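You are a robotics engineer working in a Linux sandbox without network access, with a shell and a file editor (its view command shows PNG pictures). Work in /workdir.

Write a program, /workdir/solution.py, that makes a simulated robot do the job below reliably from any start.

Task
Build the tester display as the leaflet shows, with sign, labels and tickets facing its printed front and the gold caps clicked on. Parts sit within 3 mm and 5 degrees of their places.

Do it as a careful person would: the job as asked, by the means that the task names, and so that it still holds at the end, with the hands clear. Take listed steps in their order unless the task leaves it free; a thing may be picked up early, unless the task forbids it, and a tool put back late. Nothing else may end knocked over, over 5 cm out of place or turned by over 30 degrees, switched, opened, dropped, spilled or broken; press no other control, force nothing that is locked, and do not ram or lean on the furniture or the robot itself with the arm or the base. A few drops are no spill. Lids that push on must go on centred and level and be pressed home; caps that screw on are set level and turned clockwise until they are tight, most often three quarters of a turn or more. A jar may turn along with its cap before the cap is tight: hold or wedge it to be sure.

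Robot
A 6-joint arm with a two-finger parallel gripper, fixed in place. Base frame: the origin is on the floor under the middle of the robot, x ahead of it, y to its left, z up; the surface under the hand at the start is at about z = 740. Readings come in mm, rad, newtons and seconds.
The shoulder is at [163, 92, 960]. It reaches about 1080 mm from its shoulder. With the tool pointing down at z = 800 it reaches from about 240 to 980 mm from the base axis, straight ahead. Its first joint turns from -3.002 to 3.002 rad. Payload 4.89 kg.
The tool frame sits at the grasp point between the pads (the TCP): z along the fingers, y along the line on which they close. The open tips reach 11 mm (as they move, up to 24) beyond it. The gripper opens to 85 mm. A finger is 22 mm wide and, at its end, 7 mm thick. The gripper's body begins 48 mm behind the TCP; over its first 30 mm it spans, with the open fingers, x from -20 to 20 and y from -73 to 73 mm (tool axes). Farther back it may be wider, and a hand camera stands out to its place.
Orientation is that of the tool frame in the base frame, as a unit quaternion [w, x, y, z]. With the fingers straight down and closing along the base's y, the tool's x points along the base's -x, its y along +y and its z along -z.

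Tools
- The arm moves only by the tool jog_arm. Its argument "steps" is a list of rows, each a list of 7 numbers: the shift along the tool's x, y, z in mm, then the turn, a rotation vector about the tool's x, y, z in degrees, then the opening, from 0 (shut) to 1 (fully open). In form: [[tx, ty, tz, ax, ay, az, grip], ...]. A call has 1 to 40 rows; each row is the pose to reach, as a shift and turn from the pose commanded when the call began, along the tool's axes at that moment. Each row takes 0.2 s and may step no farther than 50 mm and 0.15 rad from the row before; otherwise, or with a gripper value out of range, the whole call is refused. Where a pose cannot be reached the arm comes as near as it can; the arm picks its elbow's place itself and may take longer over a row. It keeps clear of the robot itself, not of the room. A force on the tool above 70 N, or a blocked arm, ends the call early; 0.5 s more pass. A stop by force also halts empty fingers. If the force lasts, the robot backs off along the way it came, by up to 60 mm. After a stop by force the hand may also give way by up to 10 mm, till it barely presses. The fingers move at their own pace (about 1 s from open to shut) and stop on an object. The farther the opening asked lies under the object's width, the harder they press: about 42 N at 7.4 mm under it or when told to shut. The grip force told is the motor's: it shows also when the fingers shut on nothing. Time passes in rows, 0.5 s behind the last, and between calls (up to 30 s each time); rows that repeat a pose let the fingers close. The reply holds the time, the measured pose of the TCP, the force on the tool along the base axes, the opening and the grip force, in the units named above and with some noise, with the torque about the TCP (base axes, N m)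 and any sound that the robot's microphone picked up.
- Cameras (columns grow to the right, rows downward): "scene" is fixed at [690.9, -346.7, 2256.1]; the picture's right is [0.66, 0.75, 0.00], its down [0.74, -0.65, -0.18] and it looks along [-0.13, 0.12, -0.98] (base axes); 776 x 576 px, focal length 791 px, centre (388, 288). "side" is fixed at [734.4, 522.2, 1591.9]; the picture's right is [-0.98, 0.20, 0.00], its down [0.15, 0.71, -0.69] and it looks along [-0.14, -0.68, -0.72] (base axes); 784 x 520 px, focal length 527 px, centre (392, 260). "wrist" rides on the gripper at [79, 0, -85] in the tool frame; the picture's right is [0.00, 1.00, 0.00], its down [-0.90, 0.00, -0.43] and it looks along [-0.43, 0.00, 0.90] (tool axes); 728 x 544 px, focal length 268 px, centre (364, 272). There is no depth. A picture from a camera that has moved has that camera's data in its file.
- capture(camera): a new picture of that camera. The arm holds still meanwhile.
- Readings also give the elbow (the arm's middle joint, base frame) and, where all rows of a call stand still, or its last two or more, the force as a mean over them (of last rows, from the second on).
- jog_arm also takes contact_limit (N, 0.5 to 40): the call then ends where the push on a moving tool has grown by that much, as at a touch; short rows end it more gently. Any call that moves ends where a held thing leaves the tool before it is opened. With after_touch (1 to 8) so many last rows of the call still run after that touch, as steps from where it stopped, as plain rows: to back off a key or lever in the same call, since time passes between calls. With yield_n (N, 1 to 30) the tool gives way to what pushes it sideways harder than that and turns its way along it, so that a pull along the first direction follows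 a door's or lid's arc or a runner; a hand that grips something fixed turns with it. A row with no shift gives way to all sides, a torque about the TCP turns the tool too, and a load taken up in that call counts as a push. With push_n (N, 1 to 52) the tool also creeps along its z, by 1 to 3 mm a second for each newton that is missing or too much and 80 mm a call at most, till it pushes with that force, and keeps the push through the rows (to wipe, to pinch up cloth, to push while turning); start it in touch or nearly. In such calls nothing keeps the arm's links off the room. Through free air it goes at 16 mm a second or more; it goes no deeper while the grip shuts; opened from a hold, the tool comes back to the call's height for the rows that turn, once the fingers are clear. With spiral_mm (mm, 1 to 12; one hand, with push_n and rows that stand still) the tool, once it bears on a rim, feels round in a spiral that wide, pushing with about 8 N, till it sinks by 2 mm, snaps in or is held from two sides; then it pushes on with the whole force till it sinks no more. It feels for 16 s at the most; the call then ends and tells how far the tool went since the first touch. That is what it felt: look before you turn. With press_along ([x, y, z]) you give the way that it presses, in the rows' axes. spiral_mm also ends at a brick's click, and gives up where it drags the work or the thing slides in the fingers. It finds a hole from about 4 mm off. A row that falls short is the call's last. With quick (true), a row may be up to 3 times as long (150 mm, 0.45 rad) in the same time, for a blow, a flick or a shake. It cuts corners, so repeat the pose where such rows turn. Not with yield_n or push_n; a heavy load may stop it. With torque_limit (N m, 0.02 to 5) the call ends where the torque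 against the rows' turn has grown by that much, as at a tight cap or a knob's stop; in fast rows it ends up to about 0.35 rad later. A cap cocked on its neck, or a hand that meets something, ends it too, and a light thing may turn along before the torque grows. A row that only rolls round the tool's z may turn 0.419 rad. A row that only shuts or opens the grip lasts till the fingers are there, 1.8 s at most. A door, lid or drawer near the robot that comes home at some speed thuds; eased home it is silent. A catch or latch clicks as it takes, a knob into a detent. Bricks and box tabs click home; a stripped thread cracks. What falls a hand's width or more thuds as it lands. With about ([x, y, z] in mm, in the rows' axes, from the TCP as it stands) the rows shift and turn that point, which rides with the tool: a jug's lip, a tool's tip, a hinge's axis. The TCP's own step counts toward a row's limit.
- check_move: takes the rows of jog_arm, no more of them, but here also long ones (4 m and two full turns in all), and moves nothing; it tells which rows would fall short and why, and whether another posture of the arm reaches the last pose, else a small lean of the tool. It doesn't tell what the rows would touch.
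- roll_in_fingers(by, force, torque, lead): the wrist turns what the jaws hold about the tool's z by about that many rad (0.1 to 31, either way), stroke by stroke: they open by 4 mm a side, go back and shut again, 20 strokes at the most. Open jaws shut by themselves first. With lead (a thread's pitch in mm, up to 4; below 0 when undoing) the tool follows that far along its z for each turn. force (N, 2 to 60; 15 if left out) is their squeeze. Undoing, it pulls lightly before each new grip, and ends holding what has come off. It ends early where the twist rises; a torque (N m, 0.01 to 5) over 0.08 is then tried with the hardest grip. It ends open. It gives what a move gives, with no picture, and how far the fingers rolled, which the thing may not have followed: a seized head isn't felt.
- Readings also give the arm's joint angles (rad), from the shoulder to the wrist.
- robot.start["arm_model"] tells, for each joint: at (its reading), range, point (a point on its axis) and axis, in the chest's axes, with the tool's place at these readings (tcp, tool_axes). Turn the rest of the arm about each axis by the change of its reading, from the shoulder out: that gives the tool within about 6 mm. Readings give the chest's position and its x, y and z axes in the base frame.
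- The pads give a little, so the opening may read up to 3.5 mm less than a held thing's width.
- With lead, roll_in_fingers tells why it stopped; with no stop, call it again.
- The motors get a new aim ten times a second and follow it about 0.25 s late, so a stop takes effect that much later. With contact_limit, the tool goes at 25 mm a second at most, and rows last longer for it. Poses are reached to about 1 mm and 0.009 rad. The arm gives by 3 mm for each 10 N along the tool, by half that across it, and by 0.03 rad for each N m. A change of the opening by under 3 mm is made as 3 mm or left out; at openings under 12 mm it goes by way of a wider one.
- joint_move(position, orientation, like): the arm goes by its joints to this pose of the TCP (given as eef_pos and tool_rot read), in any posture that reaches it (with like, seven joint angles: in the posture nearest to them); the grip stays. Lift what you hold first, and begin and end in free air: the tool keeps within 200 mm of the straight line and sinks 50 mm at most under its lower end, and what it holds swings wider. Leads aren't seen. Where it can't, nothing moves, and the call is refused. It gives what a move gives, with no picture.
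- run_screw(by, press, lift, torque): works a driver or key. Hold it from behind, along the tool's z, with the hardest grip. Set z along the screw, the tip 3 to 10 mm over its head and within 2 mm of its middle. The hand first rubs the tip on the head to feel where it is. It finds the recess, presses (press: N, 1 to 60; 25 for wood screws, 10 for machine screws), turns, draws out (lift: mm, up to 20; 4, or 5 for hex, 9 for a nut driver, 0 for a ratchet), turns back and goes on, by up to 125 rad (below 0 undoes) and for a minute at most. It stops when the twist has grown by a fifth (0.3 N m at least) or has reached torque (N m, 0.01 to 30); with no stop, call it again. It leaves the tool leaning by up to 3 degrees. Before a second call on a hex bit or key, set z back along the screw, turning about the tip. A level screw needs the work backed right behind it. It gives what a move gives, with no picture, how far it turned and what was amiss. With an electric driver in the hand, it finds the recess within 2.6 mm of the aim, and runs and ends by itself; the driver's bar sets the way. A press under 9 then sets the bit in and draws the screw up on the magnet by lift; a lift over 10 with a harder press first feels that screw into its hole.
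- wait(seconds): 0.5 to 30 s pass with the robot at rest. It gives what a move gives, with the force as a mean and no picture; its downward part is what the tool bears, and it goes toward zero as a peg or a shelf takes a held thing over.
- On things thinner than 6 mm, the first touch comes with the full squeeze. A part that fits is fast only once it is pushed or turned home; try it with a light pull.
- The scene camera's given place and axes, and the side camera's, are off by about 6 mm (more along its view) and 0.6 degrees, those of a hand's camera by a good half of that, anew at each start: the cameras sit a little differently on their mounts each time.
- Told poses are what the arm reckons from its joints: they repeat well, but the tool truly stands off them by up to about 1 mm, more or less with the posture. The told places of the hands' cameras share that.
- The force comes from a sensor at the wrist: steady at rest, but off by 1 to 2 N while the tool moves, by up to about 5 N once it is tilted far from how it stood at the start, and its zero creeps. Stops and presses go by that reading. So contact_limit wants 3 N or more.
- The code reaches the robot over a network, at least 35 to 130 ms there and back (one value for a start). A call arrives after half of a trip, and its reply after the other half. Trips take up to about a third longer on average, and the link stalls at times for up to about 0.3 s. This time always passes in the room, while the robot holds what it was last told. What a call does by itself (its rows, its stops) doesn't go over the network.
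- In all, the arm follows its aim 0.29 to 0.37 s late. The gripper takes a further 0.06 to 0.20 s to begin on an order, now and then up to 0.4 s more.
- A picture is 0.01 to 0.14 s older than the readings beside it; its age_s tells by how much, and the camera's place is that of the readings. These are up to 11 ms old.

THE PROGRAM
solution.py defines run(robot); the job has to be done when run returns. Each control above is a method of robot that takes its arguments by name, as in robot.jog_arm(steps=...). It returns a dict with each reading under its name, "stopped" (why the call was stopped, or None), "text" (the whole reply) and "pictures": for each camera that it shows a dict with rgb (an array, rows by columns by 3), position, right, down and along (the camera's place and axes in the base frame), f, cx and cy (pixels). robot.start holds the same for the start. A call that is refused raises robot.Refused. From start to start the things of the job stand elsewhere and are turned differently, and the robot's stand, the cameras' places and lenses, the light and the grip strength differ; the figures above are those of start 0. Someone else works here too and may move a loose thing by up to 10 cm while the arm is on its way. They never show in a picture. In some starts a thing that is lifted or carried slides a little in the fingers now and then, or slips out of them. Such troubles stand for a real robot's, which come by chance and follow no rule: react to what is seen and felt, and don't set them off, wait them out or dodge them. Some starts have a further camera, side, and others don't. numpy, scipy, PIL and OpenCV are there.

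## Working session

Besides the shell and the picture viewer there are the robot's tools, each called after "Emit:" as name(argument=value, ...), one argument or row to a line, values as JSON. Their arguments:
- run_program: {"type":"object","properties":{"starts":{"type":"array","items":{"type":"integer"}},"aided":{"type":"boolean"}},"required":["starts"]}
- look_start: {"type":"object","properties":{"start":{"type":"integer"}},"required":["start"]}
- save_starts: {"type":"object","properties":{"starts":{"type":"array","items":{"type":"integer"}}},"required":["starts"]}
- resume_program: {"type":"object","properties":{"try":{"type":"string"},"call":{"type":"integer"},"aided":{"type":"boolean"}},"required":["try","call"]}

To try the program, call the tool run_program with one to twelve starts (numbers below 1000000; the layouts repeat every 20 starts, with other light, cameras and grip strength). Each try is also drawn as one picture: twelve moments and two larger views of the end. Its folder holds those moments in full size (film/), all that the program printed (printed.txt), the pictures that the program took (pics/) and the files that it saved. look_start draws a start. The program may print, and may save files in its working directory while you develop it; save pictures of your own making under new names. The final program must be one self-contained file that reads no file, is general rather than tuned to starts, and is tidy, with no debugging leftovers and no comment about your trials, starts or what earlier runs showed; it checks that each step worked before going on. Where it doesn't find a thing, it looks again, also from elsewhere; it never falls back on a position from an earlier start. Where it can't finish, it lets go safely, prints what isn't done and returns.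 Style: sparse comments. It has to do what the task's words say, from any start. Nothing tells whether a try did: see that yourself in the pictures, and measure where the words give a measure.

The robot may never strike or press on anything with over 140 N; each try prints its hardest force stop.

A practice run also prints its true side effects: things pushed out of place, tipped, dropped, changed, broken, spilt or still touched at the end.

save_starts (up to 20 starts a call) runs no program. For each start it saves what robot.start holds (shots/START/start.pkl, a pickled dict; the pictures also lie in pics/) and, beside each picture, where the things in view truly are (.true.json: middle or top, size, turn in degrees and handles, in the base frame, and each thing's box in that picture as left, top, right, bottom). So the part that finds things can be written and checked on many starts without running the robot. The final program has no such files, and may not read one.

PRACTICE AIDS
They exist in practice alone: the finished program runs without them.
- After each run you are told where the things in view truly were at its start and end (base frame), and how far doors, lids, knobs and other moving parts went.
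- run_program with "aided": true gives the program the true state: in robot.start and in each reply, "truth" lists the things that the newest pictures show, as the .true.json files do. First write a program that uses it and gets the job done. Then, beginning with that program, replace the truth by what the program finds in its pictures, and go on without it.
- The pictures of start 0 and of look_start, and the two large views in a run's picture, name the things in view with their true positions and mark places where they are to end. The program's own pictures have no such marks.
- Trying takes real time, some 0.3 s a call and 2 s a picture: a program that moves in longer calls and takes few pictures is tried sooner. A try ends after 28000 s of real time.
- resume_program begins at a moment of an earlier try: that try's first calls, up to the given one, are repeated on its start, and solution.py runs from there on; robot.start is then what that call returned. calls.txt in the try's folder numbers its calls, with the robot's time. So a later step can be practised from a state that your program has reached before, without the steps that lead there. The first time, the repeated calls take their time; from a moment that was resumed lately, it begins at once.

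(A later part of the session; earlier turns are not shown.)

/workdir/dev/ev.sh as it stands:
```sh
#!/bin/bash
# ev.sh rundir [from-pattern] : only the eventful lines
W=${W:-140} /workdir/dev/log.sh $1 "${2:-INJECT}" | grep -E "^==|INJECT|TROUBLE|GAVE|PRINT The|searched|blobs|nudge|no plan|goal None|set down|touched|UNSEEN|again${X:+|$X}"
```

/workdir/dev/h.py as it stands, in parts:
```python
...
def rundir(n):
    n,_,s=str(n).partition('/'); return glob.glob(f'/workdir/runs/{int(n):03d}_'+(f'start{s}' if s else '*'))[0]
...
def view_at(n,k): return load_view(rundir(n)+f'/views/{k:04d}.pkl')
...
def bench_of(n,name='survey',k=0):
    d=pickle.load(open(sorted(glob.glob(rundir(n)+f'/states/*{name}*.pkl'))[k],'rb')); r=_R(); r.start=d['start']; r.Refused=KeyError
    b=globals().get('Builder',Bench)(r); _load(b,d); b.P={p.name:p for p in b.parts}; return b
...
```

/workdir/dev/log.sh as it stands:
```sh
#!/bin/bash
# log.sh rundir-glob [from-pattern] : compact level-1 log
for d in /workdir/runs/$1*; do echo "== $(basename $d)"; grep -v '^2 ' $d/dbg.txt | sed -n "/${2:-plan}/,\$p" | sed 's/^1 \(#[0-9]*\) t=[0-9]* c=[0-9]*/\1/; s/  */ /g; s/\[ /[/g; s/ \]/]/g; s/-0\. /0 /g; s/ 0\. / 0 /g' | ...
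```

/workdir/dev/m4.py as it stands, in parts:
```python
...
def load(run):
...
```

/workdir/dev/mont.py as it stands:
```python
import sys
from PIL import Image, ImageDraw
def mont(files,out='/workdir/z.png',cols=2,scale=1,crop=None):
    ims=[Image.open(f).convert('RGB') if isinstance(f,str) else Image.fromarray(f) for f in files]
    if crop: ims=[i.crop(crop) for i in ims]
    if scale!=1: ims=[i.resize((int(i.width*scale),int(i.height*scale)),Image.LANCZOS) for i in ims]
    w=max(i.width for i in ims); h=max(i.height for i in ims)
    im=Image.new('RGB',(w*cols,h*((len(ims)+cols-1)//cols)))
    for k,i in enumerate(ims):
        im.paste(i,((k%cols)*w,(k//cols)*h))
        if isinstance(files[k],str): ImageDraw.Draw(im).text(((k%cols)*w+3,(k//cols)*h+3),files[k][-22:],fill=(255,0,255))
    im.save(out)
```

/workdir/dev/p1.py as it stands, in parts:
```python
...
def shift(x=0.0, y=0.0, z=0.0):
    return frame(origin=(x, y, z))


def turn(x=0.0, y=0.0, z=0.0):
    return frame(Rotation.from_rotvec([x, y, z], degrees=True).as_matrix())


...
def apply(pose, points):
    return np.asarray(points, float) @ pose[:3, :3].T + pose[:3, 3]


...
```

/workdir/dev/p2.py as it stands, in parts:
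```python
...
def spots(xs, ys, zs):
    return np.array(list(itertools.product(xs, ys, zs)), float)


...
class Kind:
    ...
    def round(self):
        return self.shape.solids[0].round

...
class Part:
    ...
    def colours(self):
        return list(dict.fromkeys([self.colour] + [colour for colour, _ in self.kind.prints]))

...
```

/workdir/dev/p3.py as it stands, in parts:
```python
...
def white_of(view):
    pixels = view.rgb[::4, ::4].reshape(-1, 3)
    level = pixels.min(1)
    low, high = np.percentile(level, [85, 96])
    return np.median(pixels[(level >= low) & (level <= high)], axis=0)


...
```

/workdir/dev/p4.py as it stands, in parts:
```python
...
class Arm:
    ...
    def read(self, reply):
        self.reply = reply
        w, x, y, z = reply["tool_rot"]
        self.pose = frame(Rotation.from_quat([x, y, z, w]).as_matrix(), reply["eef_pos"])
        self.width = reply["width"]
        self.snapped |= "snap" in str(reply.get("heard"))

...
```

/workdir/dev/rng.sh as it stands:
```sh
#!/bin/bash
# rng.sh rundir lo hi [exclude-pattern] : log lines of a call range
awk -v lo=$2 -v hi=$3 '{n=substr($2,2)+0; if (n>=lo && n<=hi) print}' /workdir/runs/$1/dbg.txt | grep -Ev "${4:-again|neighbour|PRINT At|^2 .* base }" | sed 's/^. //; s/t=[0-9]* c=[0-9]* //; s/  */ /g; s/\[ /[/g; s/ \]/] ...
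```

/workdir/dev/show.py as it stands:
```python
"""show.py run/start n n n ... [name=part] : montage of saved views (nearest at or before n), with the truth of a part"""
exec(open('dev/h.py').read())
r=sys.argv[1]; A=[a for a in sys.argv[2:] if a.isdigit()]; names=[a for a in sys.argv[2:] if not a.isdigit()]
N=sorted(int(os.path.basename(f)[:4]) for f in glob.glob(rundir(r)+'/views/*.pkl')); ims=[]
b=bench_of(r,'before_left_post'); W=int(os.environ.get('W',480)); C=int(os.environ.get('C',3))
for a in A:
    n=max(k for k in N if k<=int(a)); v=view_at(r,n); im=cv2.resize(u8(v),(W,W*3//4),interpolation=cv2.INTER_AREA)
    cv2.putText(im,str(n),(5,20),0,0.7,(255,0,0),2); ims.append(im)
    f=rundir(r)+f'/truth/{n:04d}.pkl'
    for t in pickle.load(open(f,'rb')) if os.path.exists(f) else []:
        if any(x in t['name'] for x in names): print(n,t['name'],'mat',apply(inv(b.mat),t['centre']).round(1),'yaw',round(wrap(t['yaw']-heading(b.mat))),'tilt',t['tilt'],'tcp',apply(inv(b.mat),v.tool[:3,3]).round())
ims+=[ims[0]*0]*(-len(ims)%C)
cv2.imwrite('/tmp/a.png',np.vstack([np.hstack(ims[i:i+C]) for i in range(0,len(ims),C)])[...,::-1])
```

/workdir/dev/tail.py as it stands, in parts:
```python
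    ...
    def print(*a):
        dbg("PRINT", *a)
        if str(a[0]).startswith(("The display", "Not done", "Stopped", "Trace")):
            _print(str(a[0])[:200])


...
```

View /tmp/a.png

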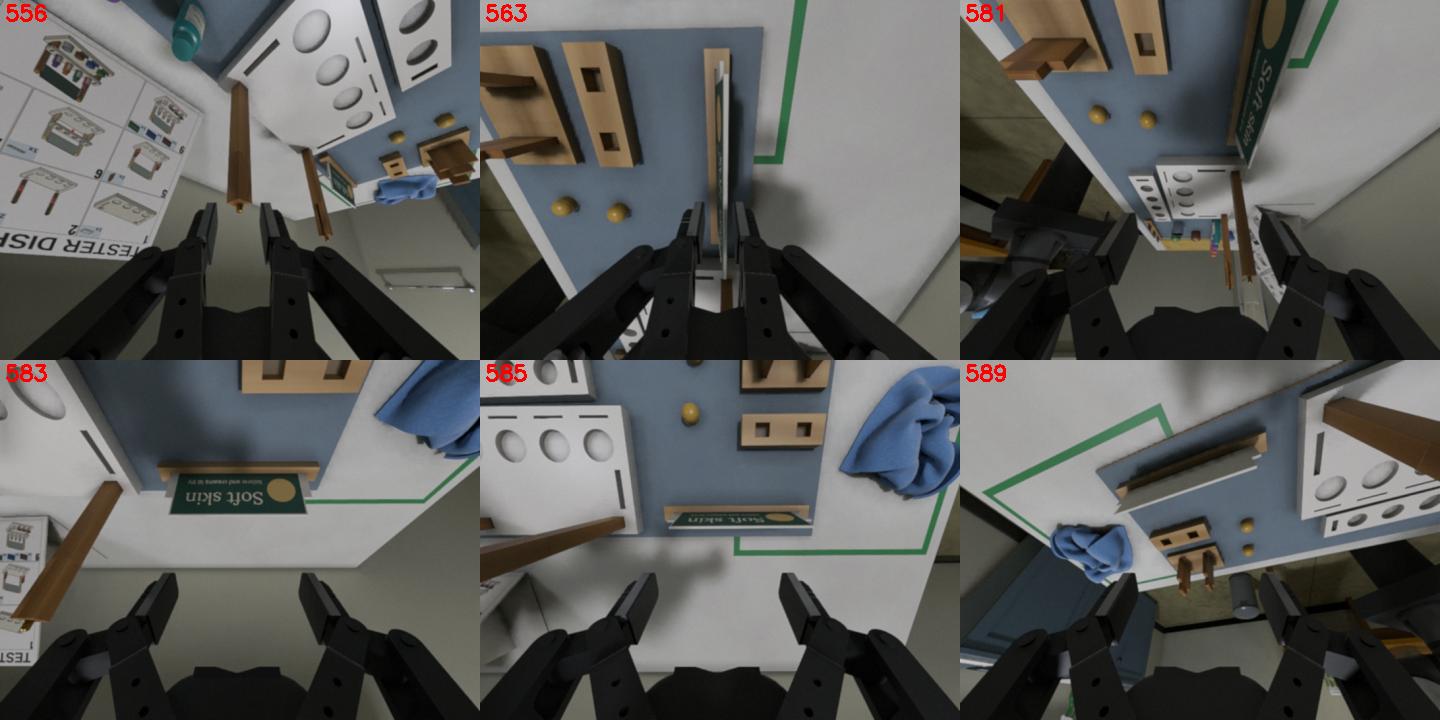

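```bash
cd /workdir; cat dev/p3.py
```

```text
# ---------------------------------------------------------------- seeing

class View:
    """A picture with its camera. For the hand camera also the tool's pose and the hand's outline."""

    def __init__(self, picture):
        self.rgb = np.asarray(picture["rgb"], np.float32)
        axes = np.array([picture["right"], picture["down"], picture["along"]], float).T
        self.told = frame(Rotation.from_matrix(axes).as_matrix(), picture["position"])
        self.camera, self.tool, self.blockers = self.told, None, []
        self.focal = picture["f"]
        self.centre = np.array([picture["cx"], picture["cy"]]) - 0.5

    def project(self, points, camera=None):
        camera = self.camera if camera is None else camera
        local = (points - camera[:3, 3]) @ camera[:3, :3]
        return local[..., :2] / np.maximum(local[..., 2:], 1e-3) * self.focal + self.centre

    def shows(self, points, blockers=(), border=4):
        pixels = self.project(points)
        size = np.array(self.rgb.shape[1::-1])
        seen = ((pixels > border) & (pixels < size - border)).all(1)
        for solid in (*self.blockers, *blockers):
            seen &= ~solid.hides(self.camera[:3, 3], points)
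        return seen

    def covered(self, pixels, solids, distance=1500.0):
        """Which pixels look at one of the solids, within a distance."""
        rays = unit(np.c_[(pixels - self.centre) / self.focal, np.ones(len(pixels))])
        ends, hit = apply(self.camera, distance * rays), np.zeros(len(pixels), bool)
        for solid in solids:
            hit |= solid.hides(self.camera[:3, 3], ends)
        return hit

    def sample(self, pixels, image=None):
        image = self.rgb if image is None else image
        flat = np.clip(pixels, -9, 9999).astype(np.float32).reshape(len(pixels), -1, 2)
        values = cv2.remap(image, flat[..., 0], flat[..., 1], cv2.INTER_LINEAR,
                           borderMode=cv2.BORDER_REPLICATE)
        return values.reshape(pixels.shape[:-1] + image.shape[2:])

    def colours(self, points):
        return self.sample(self.project(points))


class Trace:
    """The picture's edges that lie across a shape's outline, within reach pixels of it."""
    STEP = 0.25

    def __init__(self, view, shape, pose, reach, blockers=(), floor=-np.inf):
        points, tangents = shape.outline(apply(inv(pose), view.camera[:3, 3]))
        world = apply(pose, points)
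        pixels = view.project(world)
        along = view.project(apply(pose, points + 0.1 * tangents)) - pixels
        depth = norm(world - view.camera[:3, 3], axis=1)
        keep = view.shows(world, blockers) & (world[:, 2] > floor)
        keep &= norm(along, axis=1) * depth / view.focal > 0.015
        self.view, self.points, self.pixels = view, points[keep], pixels[keep]
        along = unit(along[keep])
        self.normals = np.c_[along[:, 1], -along[:, 0]]
        self.offsets = np.arange(-np.ceil(reach) - 2, np.ceil(reach) + 2.01, self.STEP)
        self.peaks = self.where = np.zeros((0, len(self.offsets)))
        if not keep.any():
            return
        across = self.pixels[:, None] + self.offsets[:, None] * self.normals[:, None]
        profile = sum(view.sample(across + k * along[:, None]) for k in (-1, 0, 1)) / 3
        slope = gaussian_filter1d(profile, 0.6 / self.STEP, axis=1, order=1) / self.STEP
        slope = slope.mean(2) if shape.bright else np.sqrt((slope ** 2).mean(2))
        before, after = np.roll(slope, 1, 1), np.roll(slope, -1, 1)
        level = np.maximum(slope - 1.5, 0)
        self.peaks = np.where((slope > before) & (slope >= after), level / (level + 3), 0)
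        bend = np.minimum(before - 2 * slope + after, -1e-6)
        self.where = self.offsets + self.STEP * np.clip((before - after) / (2 * bend), -1, 1)

    def jacobian(self, pose, axes):
        """Pixels across each edge for one mm or degree of each of the six motions about axes."""
        moved = [axes @ twist(0.05 * e) @ inv(axes) @ pose for e in np.eye(6)]
        return np.stack([((self.view.project(apply(m, self.points)) - self.pixels)
                          * self.normals).sum(1) / 0.05 for m in moved], 1)

    def nearest(self, reach):
        """Offset and strength of the likeliest edge for each sample."""
        score = self.peaks * np.exp(-(self.offsets / reach) ** 2) * (np.abs(self.offsets) < 1.5 * reach)
        rows, best = np.arange(len(score)), score.argmax(1)
        return self.where[rows, best], self.peaks[rows, best] * (score[rows, best] > 0)


def vote(shape, pose, views, span, axes, **hidden):
    """The motion within span that lays most of the outline on edges."""
    span = np.array(span, float)
    rates = [Trace(view, shape, pose, 0, **hidden).jacobian(pose, axes) for view in views]
    if not sum(map(len, rates)):
        return np.zeros(6)
    typical = np.percentile(np.abs(np.vstack(rates)), 85, axis=0)
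    cell = max(0.7, (np.prod((2 * span * typical + 1)[span > 0]) / 12000) ** (1 / (span > 0).sum()))
    steps = [np.linspace(-s, s, 2 * int(np.ceil(s * t / cell)) + 1) for s, t in zip(span, typical)]
    grid = np.array(list(itertools.product(*steps)), np.float32)
    score = np.zeros(len(grid))
    for view, rate in zip(views, rates):
        if len(rate):
            trace = Trace(view, shape, pose, min(90, (np.abs(rate) @ span).max()), **hidden)
            spread = gaussian_filter1d(trace.peaks, cell / Trace.STEP, axis=1).astype(np.float32)
            for row in range(0, len(rate), 1 + len(rate) // 400):
                index = (grid @ rate[row] - trace.offsets[0]) / Trace.STEP + 0.5
                score += spread[row].take(index.astype(int), mode="clip")
    score *= 1 - 0.03 * norm(grid / np.maximum(span, 1e-6), axis=1)
    return grid[score.argmax()].astype(float)


def fit(shape, pose, views, span, loose, axes=None, **hidden):
    """Lays a shape on the pictures. Returns its pose and the share of its outline that is borne out.

    span is how far to search and loose how far to trust each of the six motions about axes.
    """
    own = axes is None
    axes = pose if own else axes
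    start, span, loose = pose, np.array(span, float), np.array(loose, float)
    motion = vote(shape, pose, views, span, axes, **hidden) if span.any() else np.zeros(6)
    stiffness = 1 / np.maximum(loose, 1e-4) ** 2
    share = 0.0
    for reach in (2.5, 2.0, 1.5, 1.2, 1.2):
        here = axes @ twist(motion)
        pose = here @ inv(axes) @ start
        traces = [Trace(view, shape, pose, 1.5 * reach, **hidden) for view in views]
        traces = [trace for trace in traces if len(trace.points)]
        if sum(len(trace.points) for trace in traces) < 12:
            return pose, 0.0
        rate = np.vstack([trace.jacobian(pose, here) for trace in traces])
        offset, strength = np.hstack([trace.nearest(reach) for trace in traces])
        step = np.zeros(6)
        for _ in range(4):
            miss = offset - rate @ step
            weight = strength ** 2 / (1 + (3 * miss / reach) ** 2)
            step = np.linalg.solve(rate.T * weight @ rate + np.diag(stiffness),
                                   rate.T * weight @ offset - stiffness * motion)
        motion = untwist(twist(motion) @ twist(step))
        share = np.mean((np.abs(offset - rate @ step) < 0.8) & (strength > 0.25))
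    return axes @ twist(motion) @ inv(axes) @ start, share


def coloured(rgb, colour):
    """How well white-balanced pixels match a colour, from 0 to 1."""
    hue, tolerance, low, high = COLOURS[colour]
    hsv = cv2.cvtColor(np.float32(rgb).reshape(len(rgb), -1, 3), cv2.COLOR_RGB2HSV).reshape(rgb.shape)
    match = np.clip((tolerance - np.abs(wrap(hsv[..., 0] - hue))) / 4 + 0.5, 0, 1)
    match *= np.clip(np.minimum(hsv[..., 1] - low, high + 0.02 - hsv[..., 1]) / 0.06 + 0.5, 0, 1)
    darkest, brightest = BRIGHTNESS.get(colour, (25, 999))
    return np.float32(match * (hsv[..., 2] > darkest) * (hsv[..., 2] < brightest))


def white_of(view):
    pixels = view.rgb[::4, ::4].reshape(-1, 3)
    level = pixels.min(1)
    low, high = np.percentile(level, [85, 96])
    return np.median(pixels[(level >= low) & (level <= high)], axis=0)


def plan_view(views, images, centre, half, cell):
    """Images laid onto the level plane through the frame centre; NaN where no view shows it."""
    x, y = grid_of(half, cell)
    points = apply(centre, np.stack([x, y, 0 * x], -1))
    total, count = np.zeros(x.shape), np.zeros(x.shape)
    for view, image in zip(views, images):
        seen = view.shows(points.reshape(-1, 3)).reshape(x.shape)
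        total += seen * view.sample(view.project(points), image)
        count += seen
    return np.float32(np.where(count > 0, total / np.maximum(count, 1), np.nan))


def matches(plan, pattern, centre, cell, angles, contrast):
    """For each angle the pose at which the pattern fits the plan best, the best first."""
    found = []
    middle = (np.array(plan.shape[::-1]) - 1) / 2
    pattern = np.float32((pattern - pattern.mean()) / pattern.std() / pattern.size)
    rows, columns = pattern.shape
    for angle in angles:
        turning = cv2.getRotationMatrix2D(tuple(middle), float(angle), 1)
        turned = cv2.warpAffine(plan, turning, plan.shape[::-1], borderMode=cv2.BORDER_REPLICATE)
        mean, square = (cv2.blur(a, (columns, rows), anchor=(0, 0))[:1 - rows, :1 - columns]
                        for a in (turned, turned ** 2))
        score = cv2.matchTemplate(turned, pattern, cv2.TM_CCORR)
        _, best, _, corner = cv2.minMaxLoc(score / np.sqrt(np.abs(square - mean ** 2) + contrast ** 2))
        offset = (corner + (np.array([columns, rows]) - 1) / 2 - middle) * cell
        found.append((best, centre @ turn(z=angle) @ shift(*offset)))
    return sorted(found, key=lambda match: -match[0])


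def find_mat(views, around):
    cell, centre = 8.0, shift(*around[:2], TABLE_Z + MAT_THICKNESS)
    masks = []
    for view in views:
        rgb = cv2.GaussianBlur(view.rgb * (235 / white_of(view)), (0, 0), 1.2)
        masks.append(coloured(rgb, "mat") * (np.abs(rgb[..., 2] - 140) < 60))
    plan = np.nan_to_num(plan_view(views, masks, centre, (1150, 1150), cell))
    x, y = grid_of(np.array(MAT_SIZE) / 2 + 50, cell)
    pattern = np.float32((np.abs(x) < MAT_SIZE[0] / 2) & (np.abs(y) < MAT_SIZE[1] / 2))
    score, pose = matches(plan, pattern, centre, cell, range(0, 180, 3), 0.3)[0]
    dbg("mat", score, untwist(pose))  #dbg
    return pose if score > 0.25 else None


def find_leaflet(views, mat):
    """The middle of the leaflet's foot, by its print, or None."""
    cell, centre = 4.0, mat @ shift(0, MAT_SIZE[1] / 2 + 130, -MAT_THICKNESS)
    greys = [view.rgb.max(2) + 5 for view in views]
    inks = [np.clip(0.85 - grey / cv2.morphologyEx(grey, cv2.MORPH_CLOSE, np.ones((7, 7))), 0, 0.3)
            for grey in greys]
    plan = np.sqrt(np.nan_to_num(plan_view(views, inks, centre, (900, 120), cell)))
    plan = np.pad(plan, ((50, 50), (0, 0)))
    x, y = grid_of((LEAFLET_WIDTH / 2 + 50, 70), cell)
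    pattern = np.float32(np.abs(x) < LEAFLET_WIDTH / 2) * ((np.abs(y) < 5) + 0.5 * (y > 35))
    score, pose = matches(plan, pattern, centre, cell, range(-20, 21), 0.05)[0]
    dbg("leaflet", score, untwist(inv(mat) @ pose))  #dbg
    return pose if score > 0.35 else None


def find_plate(shape, views, mat, foot, enough, blockers=()):
    cell, centre = 3.0, raised(mat, foot + shape.height)
    images = [cv2.GaussianBlur(view.rgb.mean(2), (0, 0), 0.8) for view in views]
    plan = plan_view(views, images, centre, (520, 520), cell)
    plan = np.nan_to_num(plan, nan=float(np.nanmedian(plan)))
    best = None, enough
    for _, pose in matches(plan, shape.drawing(cell), centre, cell, range(0, 360, 3), 12)[:4]:
        found = fit(shape, raised(pose, -shape.height), views, (9, 9, 0, 0, 0, 2.5),
                    (20, 20, 3, 0, 0, 5), blockers=blockers)
        dbg("plate", _, untwist(inv(mat) @ found[0]), found[1])  #dbg
        best = max(best, found, key=lambda f: f[1])
    return best[0]


def colour_peaks(kind, colour, views, mat):
    """Poses at which the kind's core shows the colour from all views, the best first."""
    cell, height = 3.0, RACK_FLOOR if kind.rack else 0.0
    x, y = grid_of(np.array(MAT_SIZE) / 2 + (40, 75), cell)
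    images = [cv2.GaussianBlur(coloured(cv2.GaussianBlur(view.rgb, (0, 0), 0.8), colour), (0, 0), 0.8)
              for view in views]
    total, count = np.zeros(x.shape), np.zeros(x.shape)
    core = kind.core
    floor = apply(mat, np.stack([x, y, 0 * x + height], -1))
    for view, image in zip(views, images):
        middle = floor + core[:, 2].mean() * UP
        steep = unit(view.camera[:3, 3] - middle)[..., 2] ** 2
        weight = steep * view.shows(middle.reshape(-1, 3)).reshape(x.shape)
        for point in core:
            total += weight * view.sample(view.project(floor + mat[:3, :3] @ point), image)
        count += weight * len(core)
    score = cv2.GaussianBlur(total / np.maximum(count, 0.3 * len(core)), (0, 0), 1)
    score -= cv2.GaussianBlur(score, (0, 0), 9, borderType=cv2.BORDER_REPLICATE)
    rows, columns = np.nonzero((score == maximum_filter(score, 11)) & (score > 0.12))
    peaks = sorted(zip(rows, columns), key=lambda peak: -score[peak])
    return [mat @ shift(x[peak], y[peak], height) for peak in peaks]


def colour_share(part, pose, views, blockers=()):
    """How much of a part's core shows its colour; 1 if none of that is in sight."""
    shares = []
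    for view in views if part.kind.core is not None else ():
        points = apply(pose, part.kind.core)
        points = points[view.shows(points, blockers)]
        if len(points) > 2:
            shares.append(sum(coloured(view.colours(points), colour) for colour in part.own_colours).mean())
    return np.mean(shares) if shares else 1.0


def evidence(view, colour, alike):
    """1 where a picture shows a colour, 0 where that may be one of the alike things or it is dark, else -1."""
    rgb = cv2.GaussianBlur(view.rgb, (0, 0), 0.7)
    image = coloured(rgb, "dark") - 1
    if colour in ("steel", "mirror"):
        image = np.maximum(image, coloured(rgb, "mat") * (colour == "mirror") - 1)
        rgb, colour = rgb * (245 / white_of(view).mean()), "steel"
    rows, columns = np.nonzero(coloured(rgb, colour) > 0.5)
    image[rows, columns] = ~view.covered(np.c_[columns, rows], alike + view.blockers)
    return cv2.morphologyEx(image, cv2.MORPH_CLOSE, np.ones((5, 5)))


def edge_field(view):
    """The direction of a picture's edges as cosine and sine of twice their angle, shorter where they are faint."""
    rgb = cv2.GaussianBlur(np.sqrt(view.rgb + 5), (0, 0), 0.7)
    dy, dx = np.gradient(rgb, axis=(0, 1))
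    field = cv2.GaussianBlur(np.dstack([(dy ** 2 - dx ** 2).sum(2), -2 * (dx * dy).sum(2)]), (0, 0), 0.8)
    return cv2.GaussianBlur(field / (norm(field, axis=2, keepdims=True) + 0.15), (0, 0), 1.0)


def blobs(shape, views, images, mat, hiding, floors, near):
    """The places just over the floors where the images show a colour from all sides, the likeliest first."""
    steps = np.arange(-520.0, 520, 5), np.arange(-220.0, 380, 5), np.arange(-7.0, 130, 5)
    grid = apply(mat, np.stack(np.meshgrid(*steps, indexing="ij"), -1))
    shown = np.array([view.sample(view.project(grid), image) for view, image in zip(views, images)])
    likely = (shown > 0.5).sum(0) > 1
    if not likely.any():
        return []
    heights = np.min([solid.distance(grid[likely]) for solid in floors], axis=0)
    share, shown = np.zeros(likely.shape, np.float32), shown[:, likely]
    seen = np.array([view.shows(grid[likely], hiding) for view in views]) * np.abs(shown)
    share[likely] = (seen * (shown > 0)).sum(0) / (seen.sum(0) + 0.4) * (heights < min(shape.height, 33))
    labels, _ = label(maximum_filter(share, 3) > 0.68)
    labels, weights, points = labels[share > 0.68], share[share > 0.68] ** 3, grid[share > 0.68]
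    found = []
    for number in np.unique(labels):
        inside = labels == number
        middle = np.average(points[inside], axis=0, weights=weights[inside])
        size = min(weights[inside].sum() / shape.radius, 1.5)
        found.append((size / (1 + norm((middle - near)[:2]) / 150), middle))
    dbg("blobs", [(worth, apply(inv(mat), middle).round()) for worth, middle in sorted(found, key=lambda blob: -blob[0])[:4]])  #dbg
    return [middle for _, middle in sorted(found, key=lambda blob: -blob[0])]


class Likeness:
    """Scores many poses of a part at once, by the colours and edges that some views show around a point."""

    def __init__(self, part, views, alike, things, around, floor):
        self.shape, self.views, self.around, self.floor = part.kind.shape, views, around, floor
        self.rng = np.random.default_rng(0)
        points, self.normals = self.shape.patches(150, self.rng)
        self.paint = np.zeros(len(points), int)
        for colour, solid in part.kind.prints:
            self.paint[solid.distance(points) < 0] = part.colours.index(colour)
        edges = self.rng.permutation(self.shape.edges)[:70]
        self.points, self.edges = points - self.shape.middle, edges - np.r_[self.shape.middle, np.zeros(9)]
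        self.images, self.fields = [], []
        for view in views:
            pixels = np.indices(view.rgb.shape[:2])[::-1, 2::4, 2::4]
            hidden = view.covered(pixels.reshape(2, -1).T, things + view.blockers,
                                  norm(view.camera[:3, 3] - around) - 0.3 * self.shape.radius)
            hidden = cv2.resize(np.float32(hidden).reshape(pixels.shape[1:]), view.rgb.shape[1::-1])[..., None]
            hidden[[0, -1]] = hidden[:, [0, -1]] = 1
            image = np.dstack([evidence(view, colour, alike[colour]) for colour in part.colours])
            image = cv2.GaussianBlur(image, (0, 0), 1.2).reshape(image.shape)
            self.images.append(image * (1 - hidden * (image < 0)))
            self.images[-1][[0, -1]] = self.images[-1][:, [0, -1]] = 0
            self.fields.append(edge_field(view) * (1 - hidden))

    def colours(self, turns, places):
        """About the share of its silhouette that lies on its colours, less the share that lies on others."""
        world, total = self.points @ turns.swapaxes(1, 2) + places[:, None], 0
        for view, image in zip(self.views, self.images):
            square = np.maximum(unit(view.camera[:3, 3] - self.around) @ turns @ self.normals.T, 0)
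            total += (square * view.sample(view.project(world), image)[:, np.arange(len(self.paint)), self.paint]).mean(1)
        return 4 * total / len(self.views)

    def outline(self, turns, places):
        world, total = self.edges[:, :3] @ turns.swapaxes(1, 2) + places[:, None], 0
        further = world + self.edges[:, 3:6] @ turns.swapaxes(1, 2)
        for view, field in zip(self.views, self.fields):
            sight = unit(view.camera[:3, 3] - self.around) @ turns
            facing = np.maximum(sight @ self.edges[:, 6:9].T, sight @ self.edges[:, 9:].T) > 0
            pixels = view.project(world)
            dx, dy = np.moveaxis(unit(view.project(further) - pixels), 2, 0)
            cosine, sine = np.moveaxis(view.sample(pixels, field), 2, 0)
            total += (facing * (cosine * (dx ** 2 - dy ** 2) + 2 * sine * dx * dy - 0.4)).mean(1)
        return total / len(self.views)

    def whole(self, turns, places):
        return self.colours(turns, places) + self.outline(turns, places)

    def climb(self, score, poses, sizes, tipping, tries=10):
        """Improves poses by random changes of shrinking sizes. Returns them with their scores, the best first."""
        turns, places = poses[:, :3, :3], poses[:, :3, 3]
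        for size in sizes:
            change = self.rng.normal(0, size, (len(turns), tries, 6)) * (np.arange(tries) > 0)[:, None]
            change = change.reshape(-1, 6) * (tipping, tipping, 1, 1, 1, 1)
            turns = Rotation.from_rotvec(0.45 * change[:, :3]).as_matrix() @ turns.repeat(tries, 0)
            places = places.repeat(tries, 0) + (3 + 0.2 * self.shape.radius) * change[:, 3:]
            places[:, 2] = np.maximum(places[:, 2], self.floor - (turns[:, 2] @ self.points.T).min(1))
            scores = score(turns, places).reshape(-1, tries)
            best = tries * np.arange(len(scores)) + scores.argmax(1)
            turns, places, scores = turns[best], places[best], scores.max(1)
        order = np.argsort(-scores)
        return np.array(list(map(frame, turns[order], places[order]))), scores[order]

    def likely_poses(self, twins, tipping, count=120):
        """A few unlike poses that suit the views: level ones or, with tipping, any."""
        turns = Rotation.random(count, random_state=self.rng)
        if not tipping:
            turns = Rotation.from_rotvec(self.rng.uniform(-np.pi, np.pi, (count, 1)) * UP)
            turns *= Rotation.create_group("O")[np.arange(count) % 24]
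        places = self.around + self.rng.normal(0, 0.25 * self.shape.radius, (count, 3))
        fresh = np.array(list(map(frame, turns.as_matrix(), places)))
        poses, _ = self.climb(self.colours, fresh, np.geomspace(1, 0.1, 14), tipping)
        fresh[:, :3, 3] = poses[0, :3, 3]
        twins = shift(*-self.shape.middle) @ twins @ shift(*self.shape.middle)
        poses = poses[:count // 2].repeat(2, 0) @ twins[np.arange(count) % len(twins)]
        poses, _ = self.climb(self.whole, np.vstack([poses, fresh]), np.geomspace(0.4, 0.08, 7), tipping)
        poses, scores = self.climb(self.whole, poses[:count // 4], np.geomspace(0.15, 0.01, 14), tipping)
        found = []
        for pose in poses[scores > max(0.75 * scores[0], 0.1)]:
            apart = [self.shape.distance(apply(inv(other) @ pose, self.points)).max() for other in found]
            if len(found) < max(2, 5 / len(twins)) and min(apart, default=99) > 1 + self.shape.radius / 25:
                found.append(pose @ shift(*-self.shape.middle))
                dbg("  likely", tipping, self.whole(pose[None, :3, :3], pose[None, :3, 3]), tilt(pose), pose[:3, 3], level=2)  #dbg
        return found


def marks(part, pose, views, blockers=()):
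    """Above zero if a part's groove, mouth or print shows where the pose has it, below if it doesn't."""
    if part.kind is POST:
        points, normal = spots([10], (-6, 0, 6), POST_TOP - np.arange(10, GROOVE - 8, 3)), (1, 0, 0)
    elif part.kind in (POT, CUP):
        points, normal = spots(*[np.linspace(-10, 10, 30)] * 2, [part.kind.shape.height]), UP
    elif part.kind is TICKET:
        points, normal = spots(np.linspace(-14, 14, 50), [-1.5], np.linspace(16, 21, 8)), (0, -1, 0)
    elif part.kind is SIGN:
        points, normal = spots(np.linspace(-70, 70, 70), [-1.5], np.linspace(25, 70, 22)), (0, -1, 0)
    else:
        return 0.0
    points, found = apply(pose, points), []
    for view in views:
        sight = view.camera[:3, 3] - points.mean(0)
        square = unit(sight) @ pose[:3, :3] @ normal
        seen = view.shows(points, blockers)
        if square > 0.3 and seen.mean() > (0.5 if part.kind in (SIGN, TICKET) else 0.999):
            rgb = view.colours(points[seen])
            if part.kind is POST:
                one, middle, other = rgb.reshape(3, -1).mean(1)
                contrast = np.log((one + other + 2) / (2 * middle + 2))
            elif part.kind is CUP:
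                contrast = 0.5 - np.median(rgb) / white_of(view).mean()
            else:
                contrast = np.ptp(np.percentile(rgb.min(1) / (rgb.max(1) + 5), [25, 95]))
            found.append((contrast if part.kind is CUP else square / norm(sight), contrast))
    return max(found)[1] - 0.13 if found else 0.0


def label_turn(pose, views, blockers=()):
    """By how much a tester's label is turned off the front of pose."""
    angles = np.arange(-180.0, 180.0)
    out = np.c_[np.sin(np.radians(angles)), -np.cos(np.radians(angles)), 0 * angles]
    points = apply(pose, 15 * out[:, None] + LABEL_HEIGHTS[:, None] * UP)
    evidence, looked, rise = np.zeros((3, 360))
    for view in views:
        sight = apply(inv(pose), view.camera[:3, 3]) - 15 * out - 37 * UP
        square = (unit(sight) * out).sum(1)
        seen = view.shows(points.reshape(-1, 3), blockers).reshape(360, -1)
        good = (square > np.maximum(0.1, 0.35 * norm(unit(sight)[:, :2], axis=1))) & (seen.sum(1) >= 6)
        if good.any():
            rgb = view.colours(points)
            pale = rgb.min(2) / np.maximum(rgb.max(2), 1)
            level = np.nanpercentile(np.where(seen, pale, np.nan)[good], 65, axis=1)
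            evidence[good] += np.clip((level - 0.68) / 0.15, -1, 1)
            looked += good
            slope = gaussian_filter1d(pale, 1.5, axis=0, order=1, mode="wrap")
            rise += good * (slope * seen).mean(1) * square / norm(sight, axis=1)
    window = np.abs(wrap(angles[:, None] - angles)) < LABEL_HALF_ANGLE
    rough = np.argmax(window @ (evidence - 0.02 * gaussian_filter1d(np.float64(looked > 0), 30, mode="wrap")))
    if (window[rough] & (evidence > 0)).sum() < 15:
        return angles[rough] if evidence[np.abs(angles) < 35].sum() < -15 else 0.0
    near = angles[rough] + np.arange(-14, 14.1, 0.25)
    left, right = (np.interp(near + s * LABEL_HALF_ANGLE, angles, rise, period=360) for s in (-1, 1))
    return wrap(near[gaussian_filter1d(left - right, 6).argmax()])


def lettering_turn(part, pose, view):
    """By how much the word on a pot's lid is turned, or None if it doesn't show."""
    x, y = grid_of((18, 18), 0.3)
    points = apply(pose, np.stack([x, y, 0 * x + part.kind.shape.height], -1))
    inside = np.hypot(x, y) < 17
    if not view.shows(points[inside]).all():
        return None
    rgb = view.colours(points)
    pale = cv2.GaussianBlur(rgb.min(2) / (rgb.max(2) + 5), (0, 0), 0.8)
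    pale = cv2.morphologyEx(pale, cv2.MORPH_TOPHAT, np.ones((19, 19)))[inside]
    ground, peak = np.percentile(pale, [50, 99])
    if peak - ground < 0.08:
        return None
    ink = (pale - ground) / (peak - ground) - 0.3
    where, ink = np.c_[x[inside], y[inside]][ink > 0], ink[ink > 0]
    spread = np.cov(where.T, aweights=ink)
    rough = np.degrees(np.arctan2(2 * spread[0, 1], spread[0, 0] - spread[1, 1]) / 2)

    def rows(angle):
        heights = where @ (-np.sin(np.radians(angle)), np.cos(np.radians(angle)))
        return np.histogram(heights, 240, (-12, 12), weights=ink)[0]

    angle = max(rough + np.arange(-12, 12, 0.5), key=lambda a: norm(gaussian_filter1d(rows(a), 4, order=1)))
    slope = gaussian_filter1d(rows(angle), 4, order=1)
    low, high = slope.argmax(), slope.argmin()
    above, below = rows(angle)[high + 9:high + 35].sum(), rows(angle)[max(0, low - 35):max(0, low - 9)].sum()
    dbg("lettering", rough, angle, above, below, peak - ground, level=2)  #dbg
    # The green pot's word has a descender, the other two have ascenders.
    return wrap(angle + 180 * ((above > below) == (part.colour == "green")))


def calibrate(views, poses, base):
    """The hand camera's true place against its told one, and the base's pose, from views of it."""
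    found = []
    for view, pose in zip(views, poses):
        trace = Trace(view, BASE, pose, 2)
        offset, strength = trace.nearest(1.3)
        good = strength > 0.3
        found.append((trace.points[good], trace.normals[good],
                      (trace.pixels + offset[:, None] * trace.normals)[good]))

    def unpack(x):
        return twist(x[:6]), base @ standing(x[6:9], x[9])

    def misses(x):
        error, pose = unpack(x)
        return np.concatenate([((view.project(apply(pose, points), view.told @ error) - pixels)
                                * normals).sum(1) for view, (points, normals, pixels) in zip(views, found)])

    rough = least_squares(misses, np.zeros(10))
    fine = least_squares(misses, rough.x, loss="cauchy", f_scale=0.4)
    return unpack(fine.x)
```

```bash
cd /workdir; cat dev/h.py | head -60; cat > /tmp/t.py <<'E'
exec(open('dev/h.py').read())
r='21/120'
for n in (4,10,30,556):
    f=sorted(glob.glob(rundir(r)+'/truth/*.pkl'))
    f=[x for x in f if int(x[-8:-4])>=n][0]
    print(f[-8:],[(t['centre'],t['tilt']) for t in pickle.load(open(f,'rb')) if 'sign' in t['name']])
b=bench_of(r,'0589_searched_sign')
pose=b.mat@shift(-306,124.2,4.5)@turn(x=-6.2)
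for n in (563,581,583,585,587,589):
    v=view_at(r,n)
    pts=apply(pose,spots(np.linspace(-30,80,12),[-1.5],[70,76,82]))
    rgb=v.colours(pts); hsv=cv2.cvtColor(np.float32(rgb)[None],cv2.COLOR_RGB2HSV)[0]
    print(n,np.median(rgb,0).round(),np.median(hsv,0).round(2),white_of(v).round())
E
python3 /tmp/t.py
```

```text
"""offline harness: exec(open('dev/h.py').read())"""
import sys,glob,pickle,os,json,time
sys.path.insert(0,'/workdir/dev')
from mont import mont
exec(''.join(open(f).read() for f in sorted(glob.glob('/workdir/dev/p[1-9].py')))+open('/workdir/dev/tail.py').read())
LEVEL=1
def dbg(*a,level=1):
    if level<=LEVEL: print(' '.join(_fmt(x) for x in a))
def dbg_view(v): pass
def dbg_state(*a,**k): pass
def rundir(n):
    n,_,s=str(n).partition('/'); return glob.glob(f'/workdir/runs/{int(n):03d}_'+(f'start{s}' if s else '*'))[0]
def load_view(f):
    d=pickle.load(open(f,'rb')); v=View.__new__(View); v.__dict__.update(d); v.rgb=np.float32(v.rgb)
    v.blockers=[Solid(-h,h,r,p) for h,r,p in d['blockers']]; v.n=int(os.path.basename(f)[:4]); return v
def views_of(n,lo=0,hi=9999): return [load_view(f) for f in sorted(glob.glob(rundir(n)+'/views/*.pkl')) if lo<=int(os.path.basename(f)[:4])<=hi]
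def view_at(n,k): return load_view(rundir(n)+f'/views/{k:04d}.pkl')
class _R: pass
def bench_of(n,name='survey',k=0):
    d=pickle.load(open(sorted(glob.glob(rundir(n)+f'/states/*{name}*.pkl'))[k],'rb')); r=_R(); r.start=d['start']; r.Refused=KeyError
    b=globals().get('Builder',Bench)(r); _load(b,d); b.P={p.name:p for p in b.parts}; return b
def u8(v): return np.clip(v.rgb,0,255).astype(np.uint8)
def overlay(v,shape,pose,size=70,s=3,**h):
    t=Trace(v,shape,pose,1,**h); H,W=v.rgb.shape[:2]
    if size:
        c=np.median(t.pixels,0).astype(int) if len(t.pixels) else np.array([364,272]); c=np.clip(c,size,[W-size,H-size]); o=c-size
        a=u8(v)[o[1]:o[1]+2*size,o[0]:o[0]+2*size]
    else: a=u8(v); o=np.zeros(2)
    a=cv2.resize(a,None,fx=s,fy=s,interpolation=cv2.INTER_CUBIC)
    for p in ((t.pixels-o+.5)*s-.5).round().astype(int): cv2.circle(a,tuple(map(int,p)),0 if size else 1,(255,0,0),-1)
    return a
def truth0(s):
    out={}
    for f in glob.glob(f'/workdir/shots/{s%20}/pics/*.true.json'):
        for t in json.load(open(f))['things']: out[(t['name'],tuple(t['centre']))]=t
    return list(out.values())

TN={POST:'grooved post',SIGN:'header sign',SUPPORT:'shelf support',SHELF:'display shelf'}
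def tname(p): return TN.get(p.kind) or {TESTER:p.colour+' tester',POT:p.colour+' cream pot',TICKET:p.colour+' name ticket'}.get(p.kind)
def compare(b,T):
    out=[]
    for p in b.parts:
        if p.pose is None: out.append(p.name+' MISSING'); continue
        c=[t for t in T if t['name']==tname(p)]
        if not c: continue
        m=apply(p.pose,(0,0,c[0]['size'][2]/2)); t=min(c,key=lambda t:norm(m-t['centre']))
        e=m-t['centre']; y=wrap(heading(p.pose)-t['yaw'],180 if len(p.kind.spins)==2 else 360)
        out.append(f"{p.name} {norm(e[:2]):.1f}/{e[2]:.1f}/{y:.0f}"+('!!' if norm(e)>2 or abs(y)>3 else ''))
    return '; '.join(out)
0005.pkl [([873.0, -78.0, 797.0], 3)]
0011.pkl [([873.0, -78.0, 797.0], 3)]
0030.pkl [([873.0, -78.0, 797.0], 3)]
0556.pkl [([874.0, -79.0, 797.0], 6)]
563 [49. 56. 51.] [145.31   0.13  56.35] [156. 155. 155.]
581 [18. 29. 25.] [155.37   0.4   29.04] [155. 154. 153.]
583 [25. 43. 39.] [162.8    0.43  43.3 ] [164. 164. 163.]
585 [34. 48. 43.] [154.75   0.28  48.32] [171. 170. 171.]
587 [56. 62. 55.] [134.62   0.12  62.48] [156. 156. 155.]
589 [94. 94. 87.] [54.93  0.08 94.18] [170. 169. 169.]
```

```bash
cd /workdir; N=400 dev/rng.sh 021_start129 147 225 "jog|travel|likely|again" | cut -c1-150 | awk '!/ fit /|| ($4>0.4 && $6>0.55)' | head -60; python3 dev/show.py 21/129 173 175 177 179 181 212 post
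```

```text
#147 fit 89.99 0.67 0.73 1.03 -0.16
#147 fit 90.05 0.75 0.68 1.09 -0.32
#147 fit 90.20 0.54 0.39 0.74 -0.08
#147 fit 90.17 0.55 0.62 0.86 0.07
#147 fit 89.94 0.86 0.64 1.18 -0.28
#147 fit 89.90 0.73 0.78 1.12 -0.34
#147 fit 89.89 0.65 0.67 0.98 0.15
#147 fit 89.81 0.53 0.51 0.79 -0.01
#147 fit 89.90 0.73 0.78 1.12 -0.34
#147 fit 89.94 0.86 0.64 1.18 -0.27
#147 fit 89.80 0.54 0.50 0.79 -0.07
#147 fit 89.88 0.65 0.67 0.98 0.10
#147 fit 90.05 0.75 0.68 1.09 -0.30
#147 fit 89.99 0.67 0.73 1.04 -0.16
#147 fit 90.17 0.54 0.62 0.85 0.10
#147 fit 90.20 0.56 0.39 0.76 -0.29
#147 fit 89.90 0.72 0.78 1.08 -0.34
#147 fit 89.94 0.86 0.64 1.14 -0.27
#147 fit 89.80 0.54 0.50 0.75 -0.05
#147 fit 89.88 0.65 0.67 0.94 0.08
#147 fit 90.05 0.75 0.68 1.05 -0.31
#147 fit 89.99 0.67 0.73 1.00 -0.16
#147 fit 90.18 0.55 0.62 0.82 -0.11
#147 fit 90.19 0.54 0.39 0.70 -0.05
#147 fit 89.99 0.67 0.74 1.00 -0.14
#147 fit 90.04 0.75 0.68 1.04 -0.27
#147 fit 90.20 0.55 0.38 0.70 -0.50
#147 fit 90.19 0.56 0.62 0.83 -0.45
#147 fit 89.93 0.86 0.64 1.13 -0.32
#147 fit 89.89 0.73 0.78 1.08 -0.36
#147 fit 89.80 0.65 0.67 0.94 -0.42
#147 fit 89.72 0.53 0.50 0.74 -0.57
#147 fit 89.94 0.86 0.64 1.18 -0.27
#147 fit 89.90 0.73 0.78 1.12 -0.33
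#147 fit 89.89 0.65 0.67 0.98 0.17
#147 fit 89.82 0.53 0.51 0.78 0.02
#147 fit 89.99 0.67 0.73 1.03 -0.16
#147 fit 90.05 0.75 0.68 1.09 -0.31
#147 fit 90.18 0.57 0.40 0.77 0.06
#147 fit 90.15 0.56 0.62 0.87 0.25
#147 searched left post [379.86 19.46 9.86] 89.94 0.86
#147 marks left post 0.00 -0.13
#148 no plan left post 1
#148 plan left post width 18 slants 30.00 60.00 yaw 89.79 goal None [-341. 5. 4. 0 0 -180.] 24.62
#151 hover [0 -0.36 1.31 -0.08 0 -0.] 1.00
#151 marks left post 0.00 0.00
#151 neighbour pink tester 0.94
#151 neighbour purple tester 1.00
#151 neighbour green pot 0.91
#151 neighbour blue pot 1.00
#151 neighbour brown pot 0.81
#151 neighbour green ticket 0.27
#151 neighbour blue ticket 1.00
#151 neighbour brown ticket 1.00
#158 gripped 18.10 [0.80 -0.20 -0.90] [0.02 0.33 0.17 0.19 0.15 0.06]
#162 in hand [0.1 0.28 -0.03 0.15 -0.4 0.02] [0.86 0.82 0.77 0.51 0.65 0.47 0.71] 18.10
#168 descent [0.00 0.00] 0.50 [1.10 0.00 -1.20] None
#168 set down 0.50
#181 fit 0.19 0.87 0.03 0.88 -10.05
#181 fit 0.20 0.62 0.02 0.63 -10.02
173 grooved post mat [-400.1    5.   112.5] yaw 0 tilt 0 tcp [-220. -158.  280.]
173 grooved post mat [-340.7    5.2  112.5] yaw -180 tilt 0 tcp [-220. -158.  280.]
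175 grooved post mat [-400.1    5.   112.5] yaw 0 tilt 0 tcp [-340.  -50.  280.]
175 grooved post mat [-340.7    5.2  112.5] yaw -180 tilt 0 tcp [-340.  -50.  280.]
177 grooved post mat [-400.1    5.   112.5] yaw 0 tilt 0 tcp [-219.  -64.  276.]
177 grooved post mat [-340.7    5.2  112.5] yaw -180 tilt 0 tcp [-219.  -64.  276.]
179 grooved post mat [-400.1    5.   112.5] yaw 0 tilt 0 tcp [-286.    4.  279.]
179 grooved post mat [-340.7    5.2  112.5] yaw -180 tilt 0 tcp [-286.    4.  279.]
181 grooved post mat [-400.1    5.   112.5] yaw 0 tilt 0 tcp [-222.  -88.  286.]
181 grooved post mat [-340.7    5.2  112.5] yaw -180 tilt 0 tcp [-222.  -88.  286.]
211 grooved post mat [-400.1    5.   112.5] yaw 0 tilt 0 tcp [-341.   -0.  256.]
211 grooved post mat [-340.7    5.2  112.5] yaw -180 tilt 0 tcp [-341.   -0.  256.]
```

View /tmp/a.png

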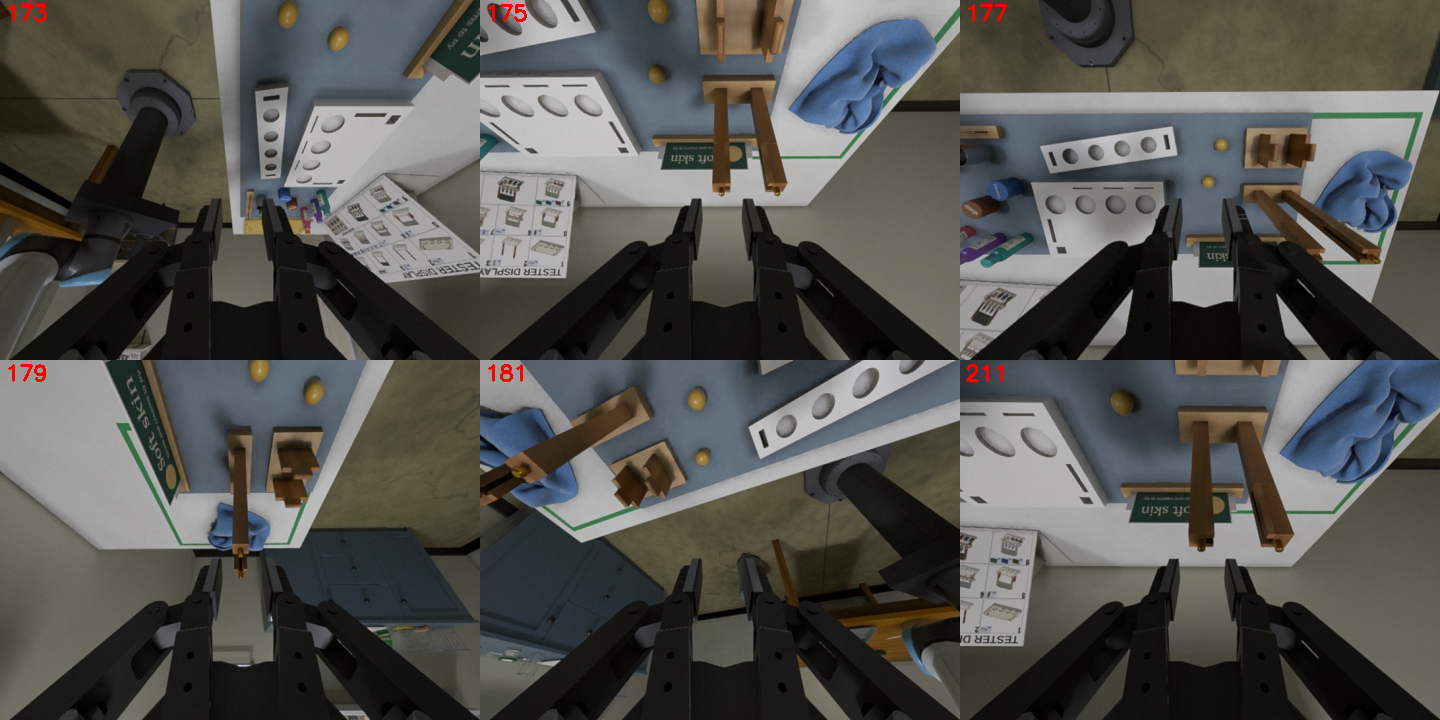

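```bash
cd /workdir; dev/ev.sh 021_start128 | cut -c1-120 | head -120
```

```text
== 021_start128
#158 INJECTED left cap [-229.56 -23.53 63.43 -171.37 30. 29.92]
#158 TROUBLE a move stopped (injected drop)
#175 blobs [[0.95 [-193. -97. 13.]] [0.67 [-294. 105. 28.]] [0.02 [-340. 5. 28.]]]
#185 searched left cap [-192.54 -95.23 12.23] 88.85 0.64
#196 searched left cap [-192.14 -98.24 15.29] 17.47 0.44
#207 searched left cap [-192.47 -96.71 13.12] 13.03 0.41
#218 searched left cap [-192.5 -97.13 14.] 14.67 0.53
#219 plan left cap width 24.80 slants 37.51 52.50 yaw 10.00 goal None [-180. -80. 0 0 0 -90.] 17.19
#232 set down 0.20
#244 searched left cap [-179.87 -79.85 11.43] 0.00 0.79
#292 PRINT The right cap hasn't clicked.
#320 INJECTED left support [-401.06 -92.44 115.73 -119.93 118.93 15.74]
#320 TROUBLE a move stopped (injected drop)
#337 blobs [[1.24 [-163. 6. 21.]]]
#347 searched left support [-163.48 7.07 20.19] 65.34 0.89
#472 INJECTED orange tester [404.61 102.29 112.33 -130.22 108.45 16.95]
#472 TROUBLE a move stopped (injected drop)
#489 blobs [[0.92 [203. 89. 16.]] [0.01 [-339. 1. 29.]] [0.01 [-397. 2. 29.]]]
#499 searched orange tester [207.01 90.55 15.06] 89.69 0.73
#500 plan orange tester width 30 slants 32.07 60.00 yaw -0.00 goal None [100. -100. 0 0 0 -90.] 19.80
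#514 set down -0.42
#526 searched orange tester [100.01 -100.81 43.56] 0.00 0.86
#553 TROUBLE the brown pot isn't where it was
#606 INJECTED green pot [323.41 -66.52 77.73 -134.04 109.92 12.3]
#606 TROUBLE a move stopped (injected drop)
#623 blobs [[1.01 [31. -4. 43.]] [0.43 [-366. 194. -1.]] [0.01 [360. 215. 23.]]]
#633 searched green pot [30.61 -4.07 43.55] 0.00 0.93
#718 plan steel cup width 41.80 slants 9.95 10.18 yaw -19.99 goal None [90. 24. 18. 0 0 -0.] 0.92
#743 TROUBLE a move stopped (stopped in row 4: the held thing left the tool; the commanded pose is now the measured one)
#760 blobs [[0.72 [299. -125. 26.]] [0.26 [-365. 195. -2.]]]
#768 searched green ticket [299. -126.17 18.05] 0.00 0.71
#813 TROUBLE a move stopped (stopped in row 10: the held thing left the tool; the commanded pose is now the measured one
#830 blobs [[0.92 [290. -92. 12.]]]
#838 searched blue ticket [294.78 -89.79 1.03] 90.32 0.94
#839 no plan blue ticket 1
#839 plan blue ticket width 40 slants 0.00 0.00 yaw 0.00 goal None [360. -6. 1. 90. 0 -0.] 43.54
#849 TROUBLE a move stopped (stopped in row 4: the held thing left the tool; the commanded pose is now the measured one)
#866 blobs [[1.47 [293. -92. 12.]]]
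#874 searched blue ticket [295.94 -90.01 0.95] 90.96 0.97
#875 no plan blue ticket 1
#875 plan blue ticket width 40 slants 0.00 0.00 yaw 0.00 goal None [40. -86. 1. 90. 0 -0.] 43.67
#883 touched -0.72 True 1.89 [0.20 -0.10 -0.90]
#893 set down -0.32
#905 searched blue ticket [40. -101.49 1.09] 90.66 0.95
#906 no plan blue ticket 1
#906 plan blue ticket width 40 slants 52.50 37.50 yaw 0.41 goal None [374. -126. 4. 0 0 0.] 15.39
#914 touched -0.18 True 1.15 [-2.20 -0.60 1.70]
#990 plan blue ticket width 40 slants 37.27 36.25 yaw 0.38 goal None [374. -126. 4. 0 0 0.] 5.48
#1058 plan blue ticket width 40 slants 36.30 36.48 yaw -0.05 goal None [360. -20. 0 0 0 -0.] 27.11
#1062 set down -0.11
#1072 searched blue ticket [361.11 -22.63 13.24] 179.87 0.90
#1073 no plan blue ticket 1
#1073 no plan blue ticket 182
#1073 nudge [374.04 -4.22 1.] [-32.19 -45.83 0.] False 0.00
#1087 searched blue ticket [360.72 -75.98 1.18] 89.47 0.90
#1088 no plan blue ticket 1
#1088 plan blue ticket width 40 slants 45.00 45.00 yaw 0.41 goal None [374. -126. 4. 0 0 0.] 24.57
#1094 touched -0.33 True 1.33 [-1.90 0.30 1.80]
#1166 plan blue ticket width 40 slants 44.85 44.35 yaw 0.41 goal None [374. -126. 4. 0 0 0.] 8.41
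#1247 plan blue ticket width 40 slants 44.35 43.84 yaw -0.05 goal None [360. -20. 0 0 0 -0.] 27.95
#1248 TROUBLE a move stopped (stopped in row 5: the held thing left the tool; the commanded pose is now the measured one
#1265 blobs [[1.25 [344. -45. 10.]]]
#1273 searched blue ticket [347.79 -42.14 0.81] 90.88 0.91
#1274 no plan blue ticket 1
#1274 plan blue ticket width 40 slants 52.50 37.50 yaw 0.38 goal None [374. -126. 4. 0 0 0.] 15.40
#1279 touched -0.38 True 1.15 [-3.30 -0.80 0.50]
#1298 set down -0.83
#1308 searched blue ticket [373.43 -126.42 17.14] 179.47 0.59
#1324 blobs [[0.17 [375. -125. 25.]]]
#1332 searched blue ticket [373.56 -126.39 17.] 179.13 0.61
#1351 plan blue ticket width 40 slants 0.12 0.21 yaw 0.03 goal None [-38. -12. 18. 0 0 -0.] 0.70
#1401 plan blue ticket width 40 slants 0.52 0.48 yaw 0.43 goal None [374. -126. 4. 0 0 0.] 0.04
#1446 set down -1.81
```

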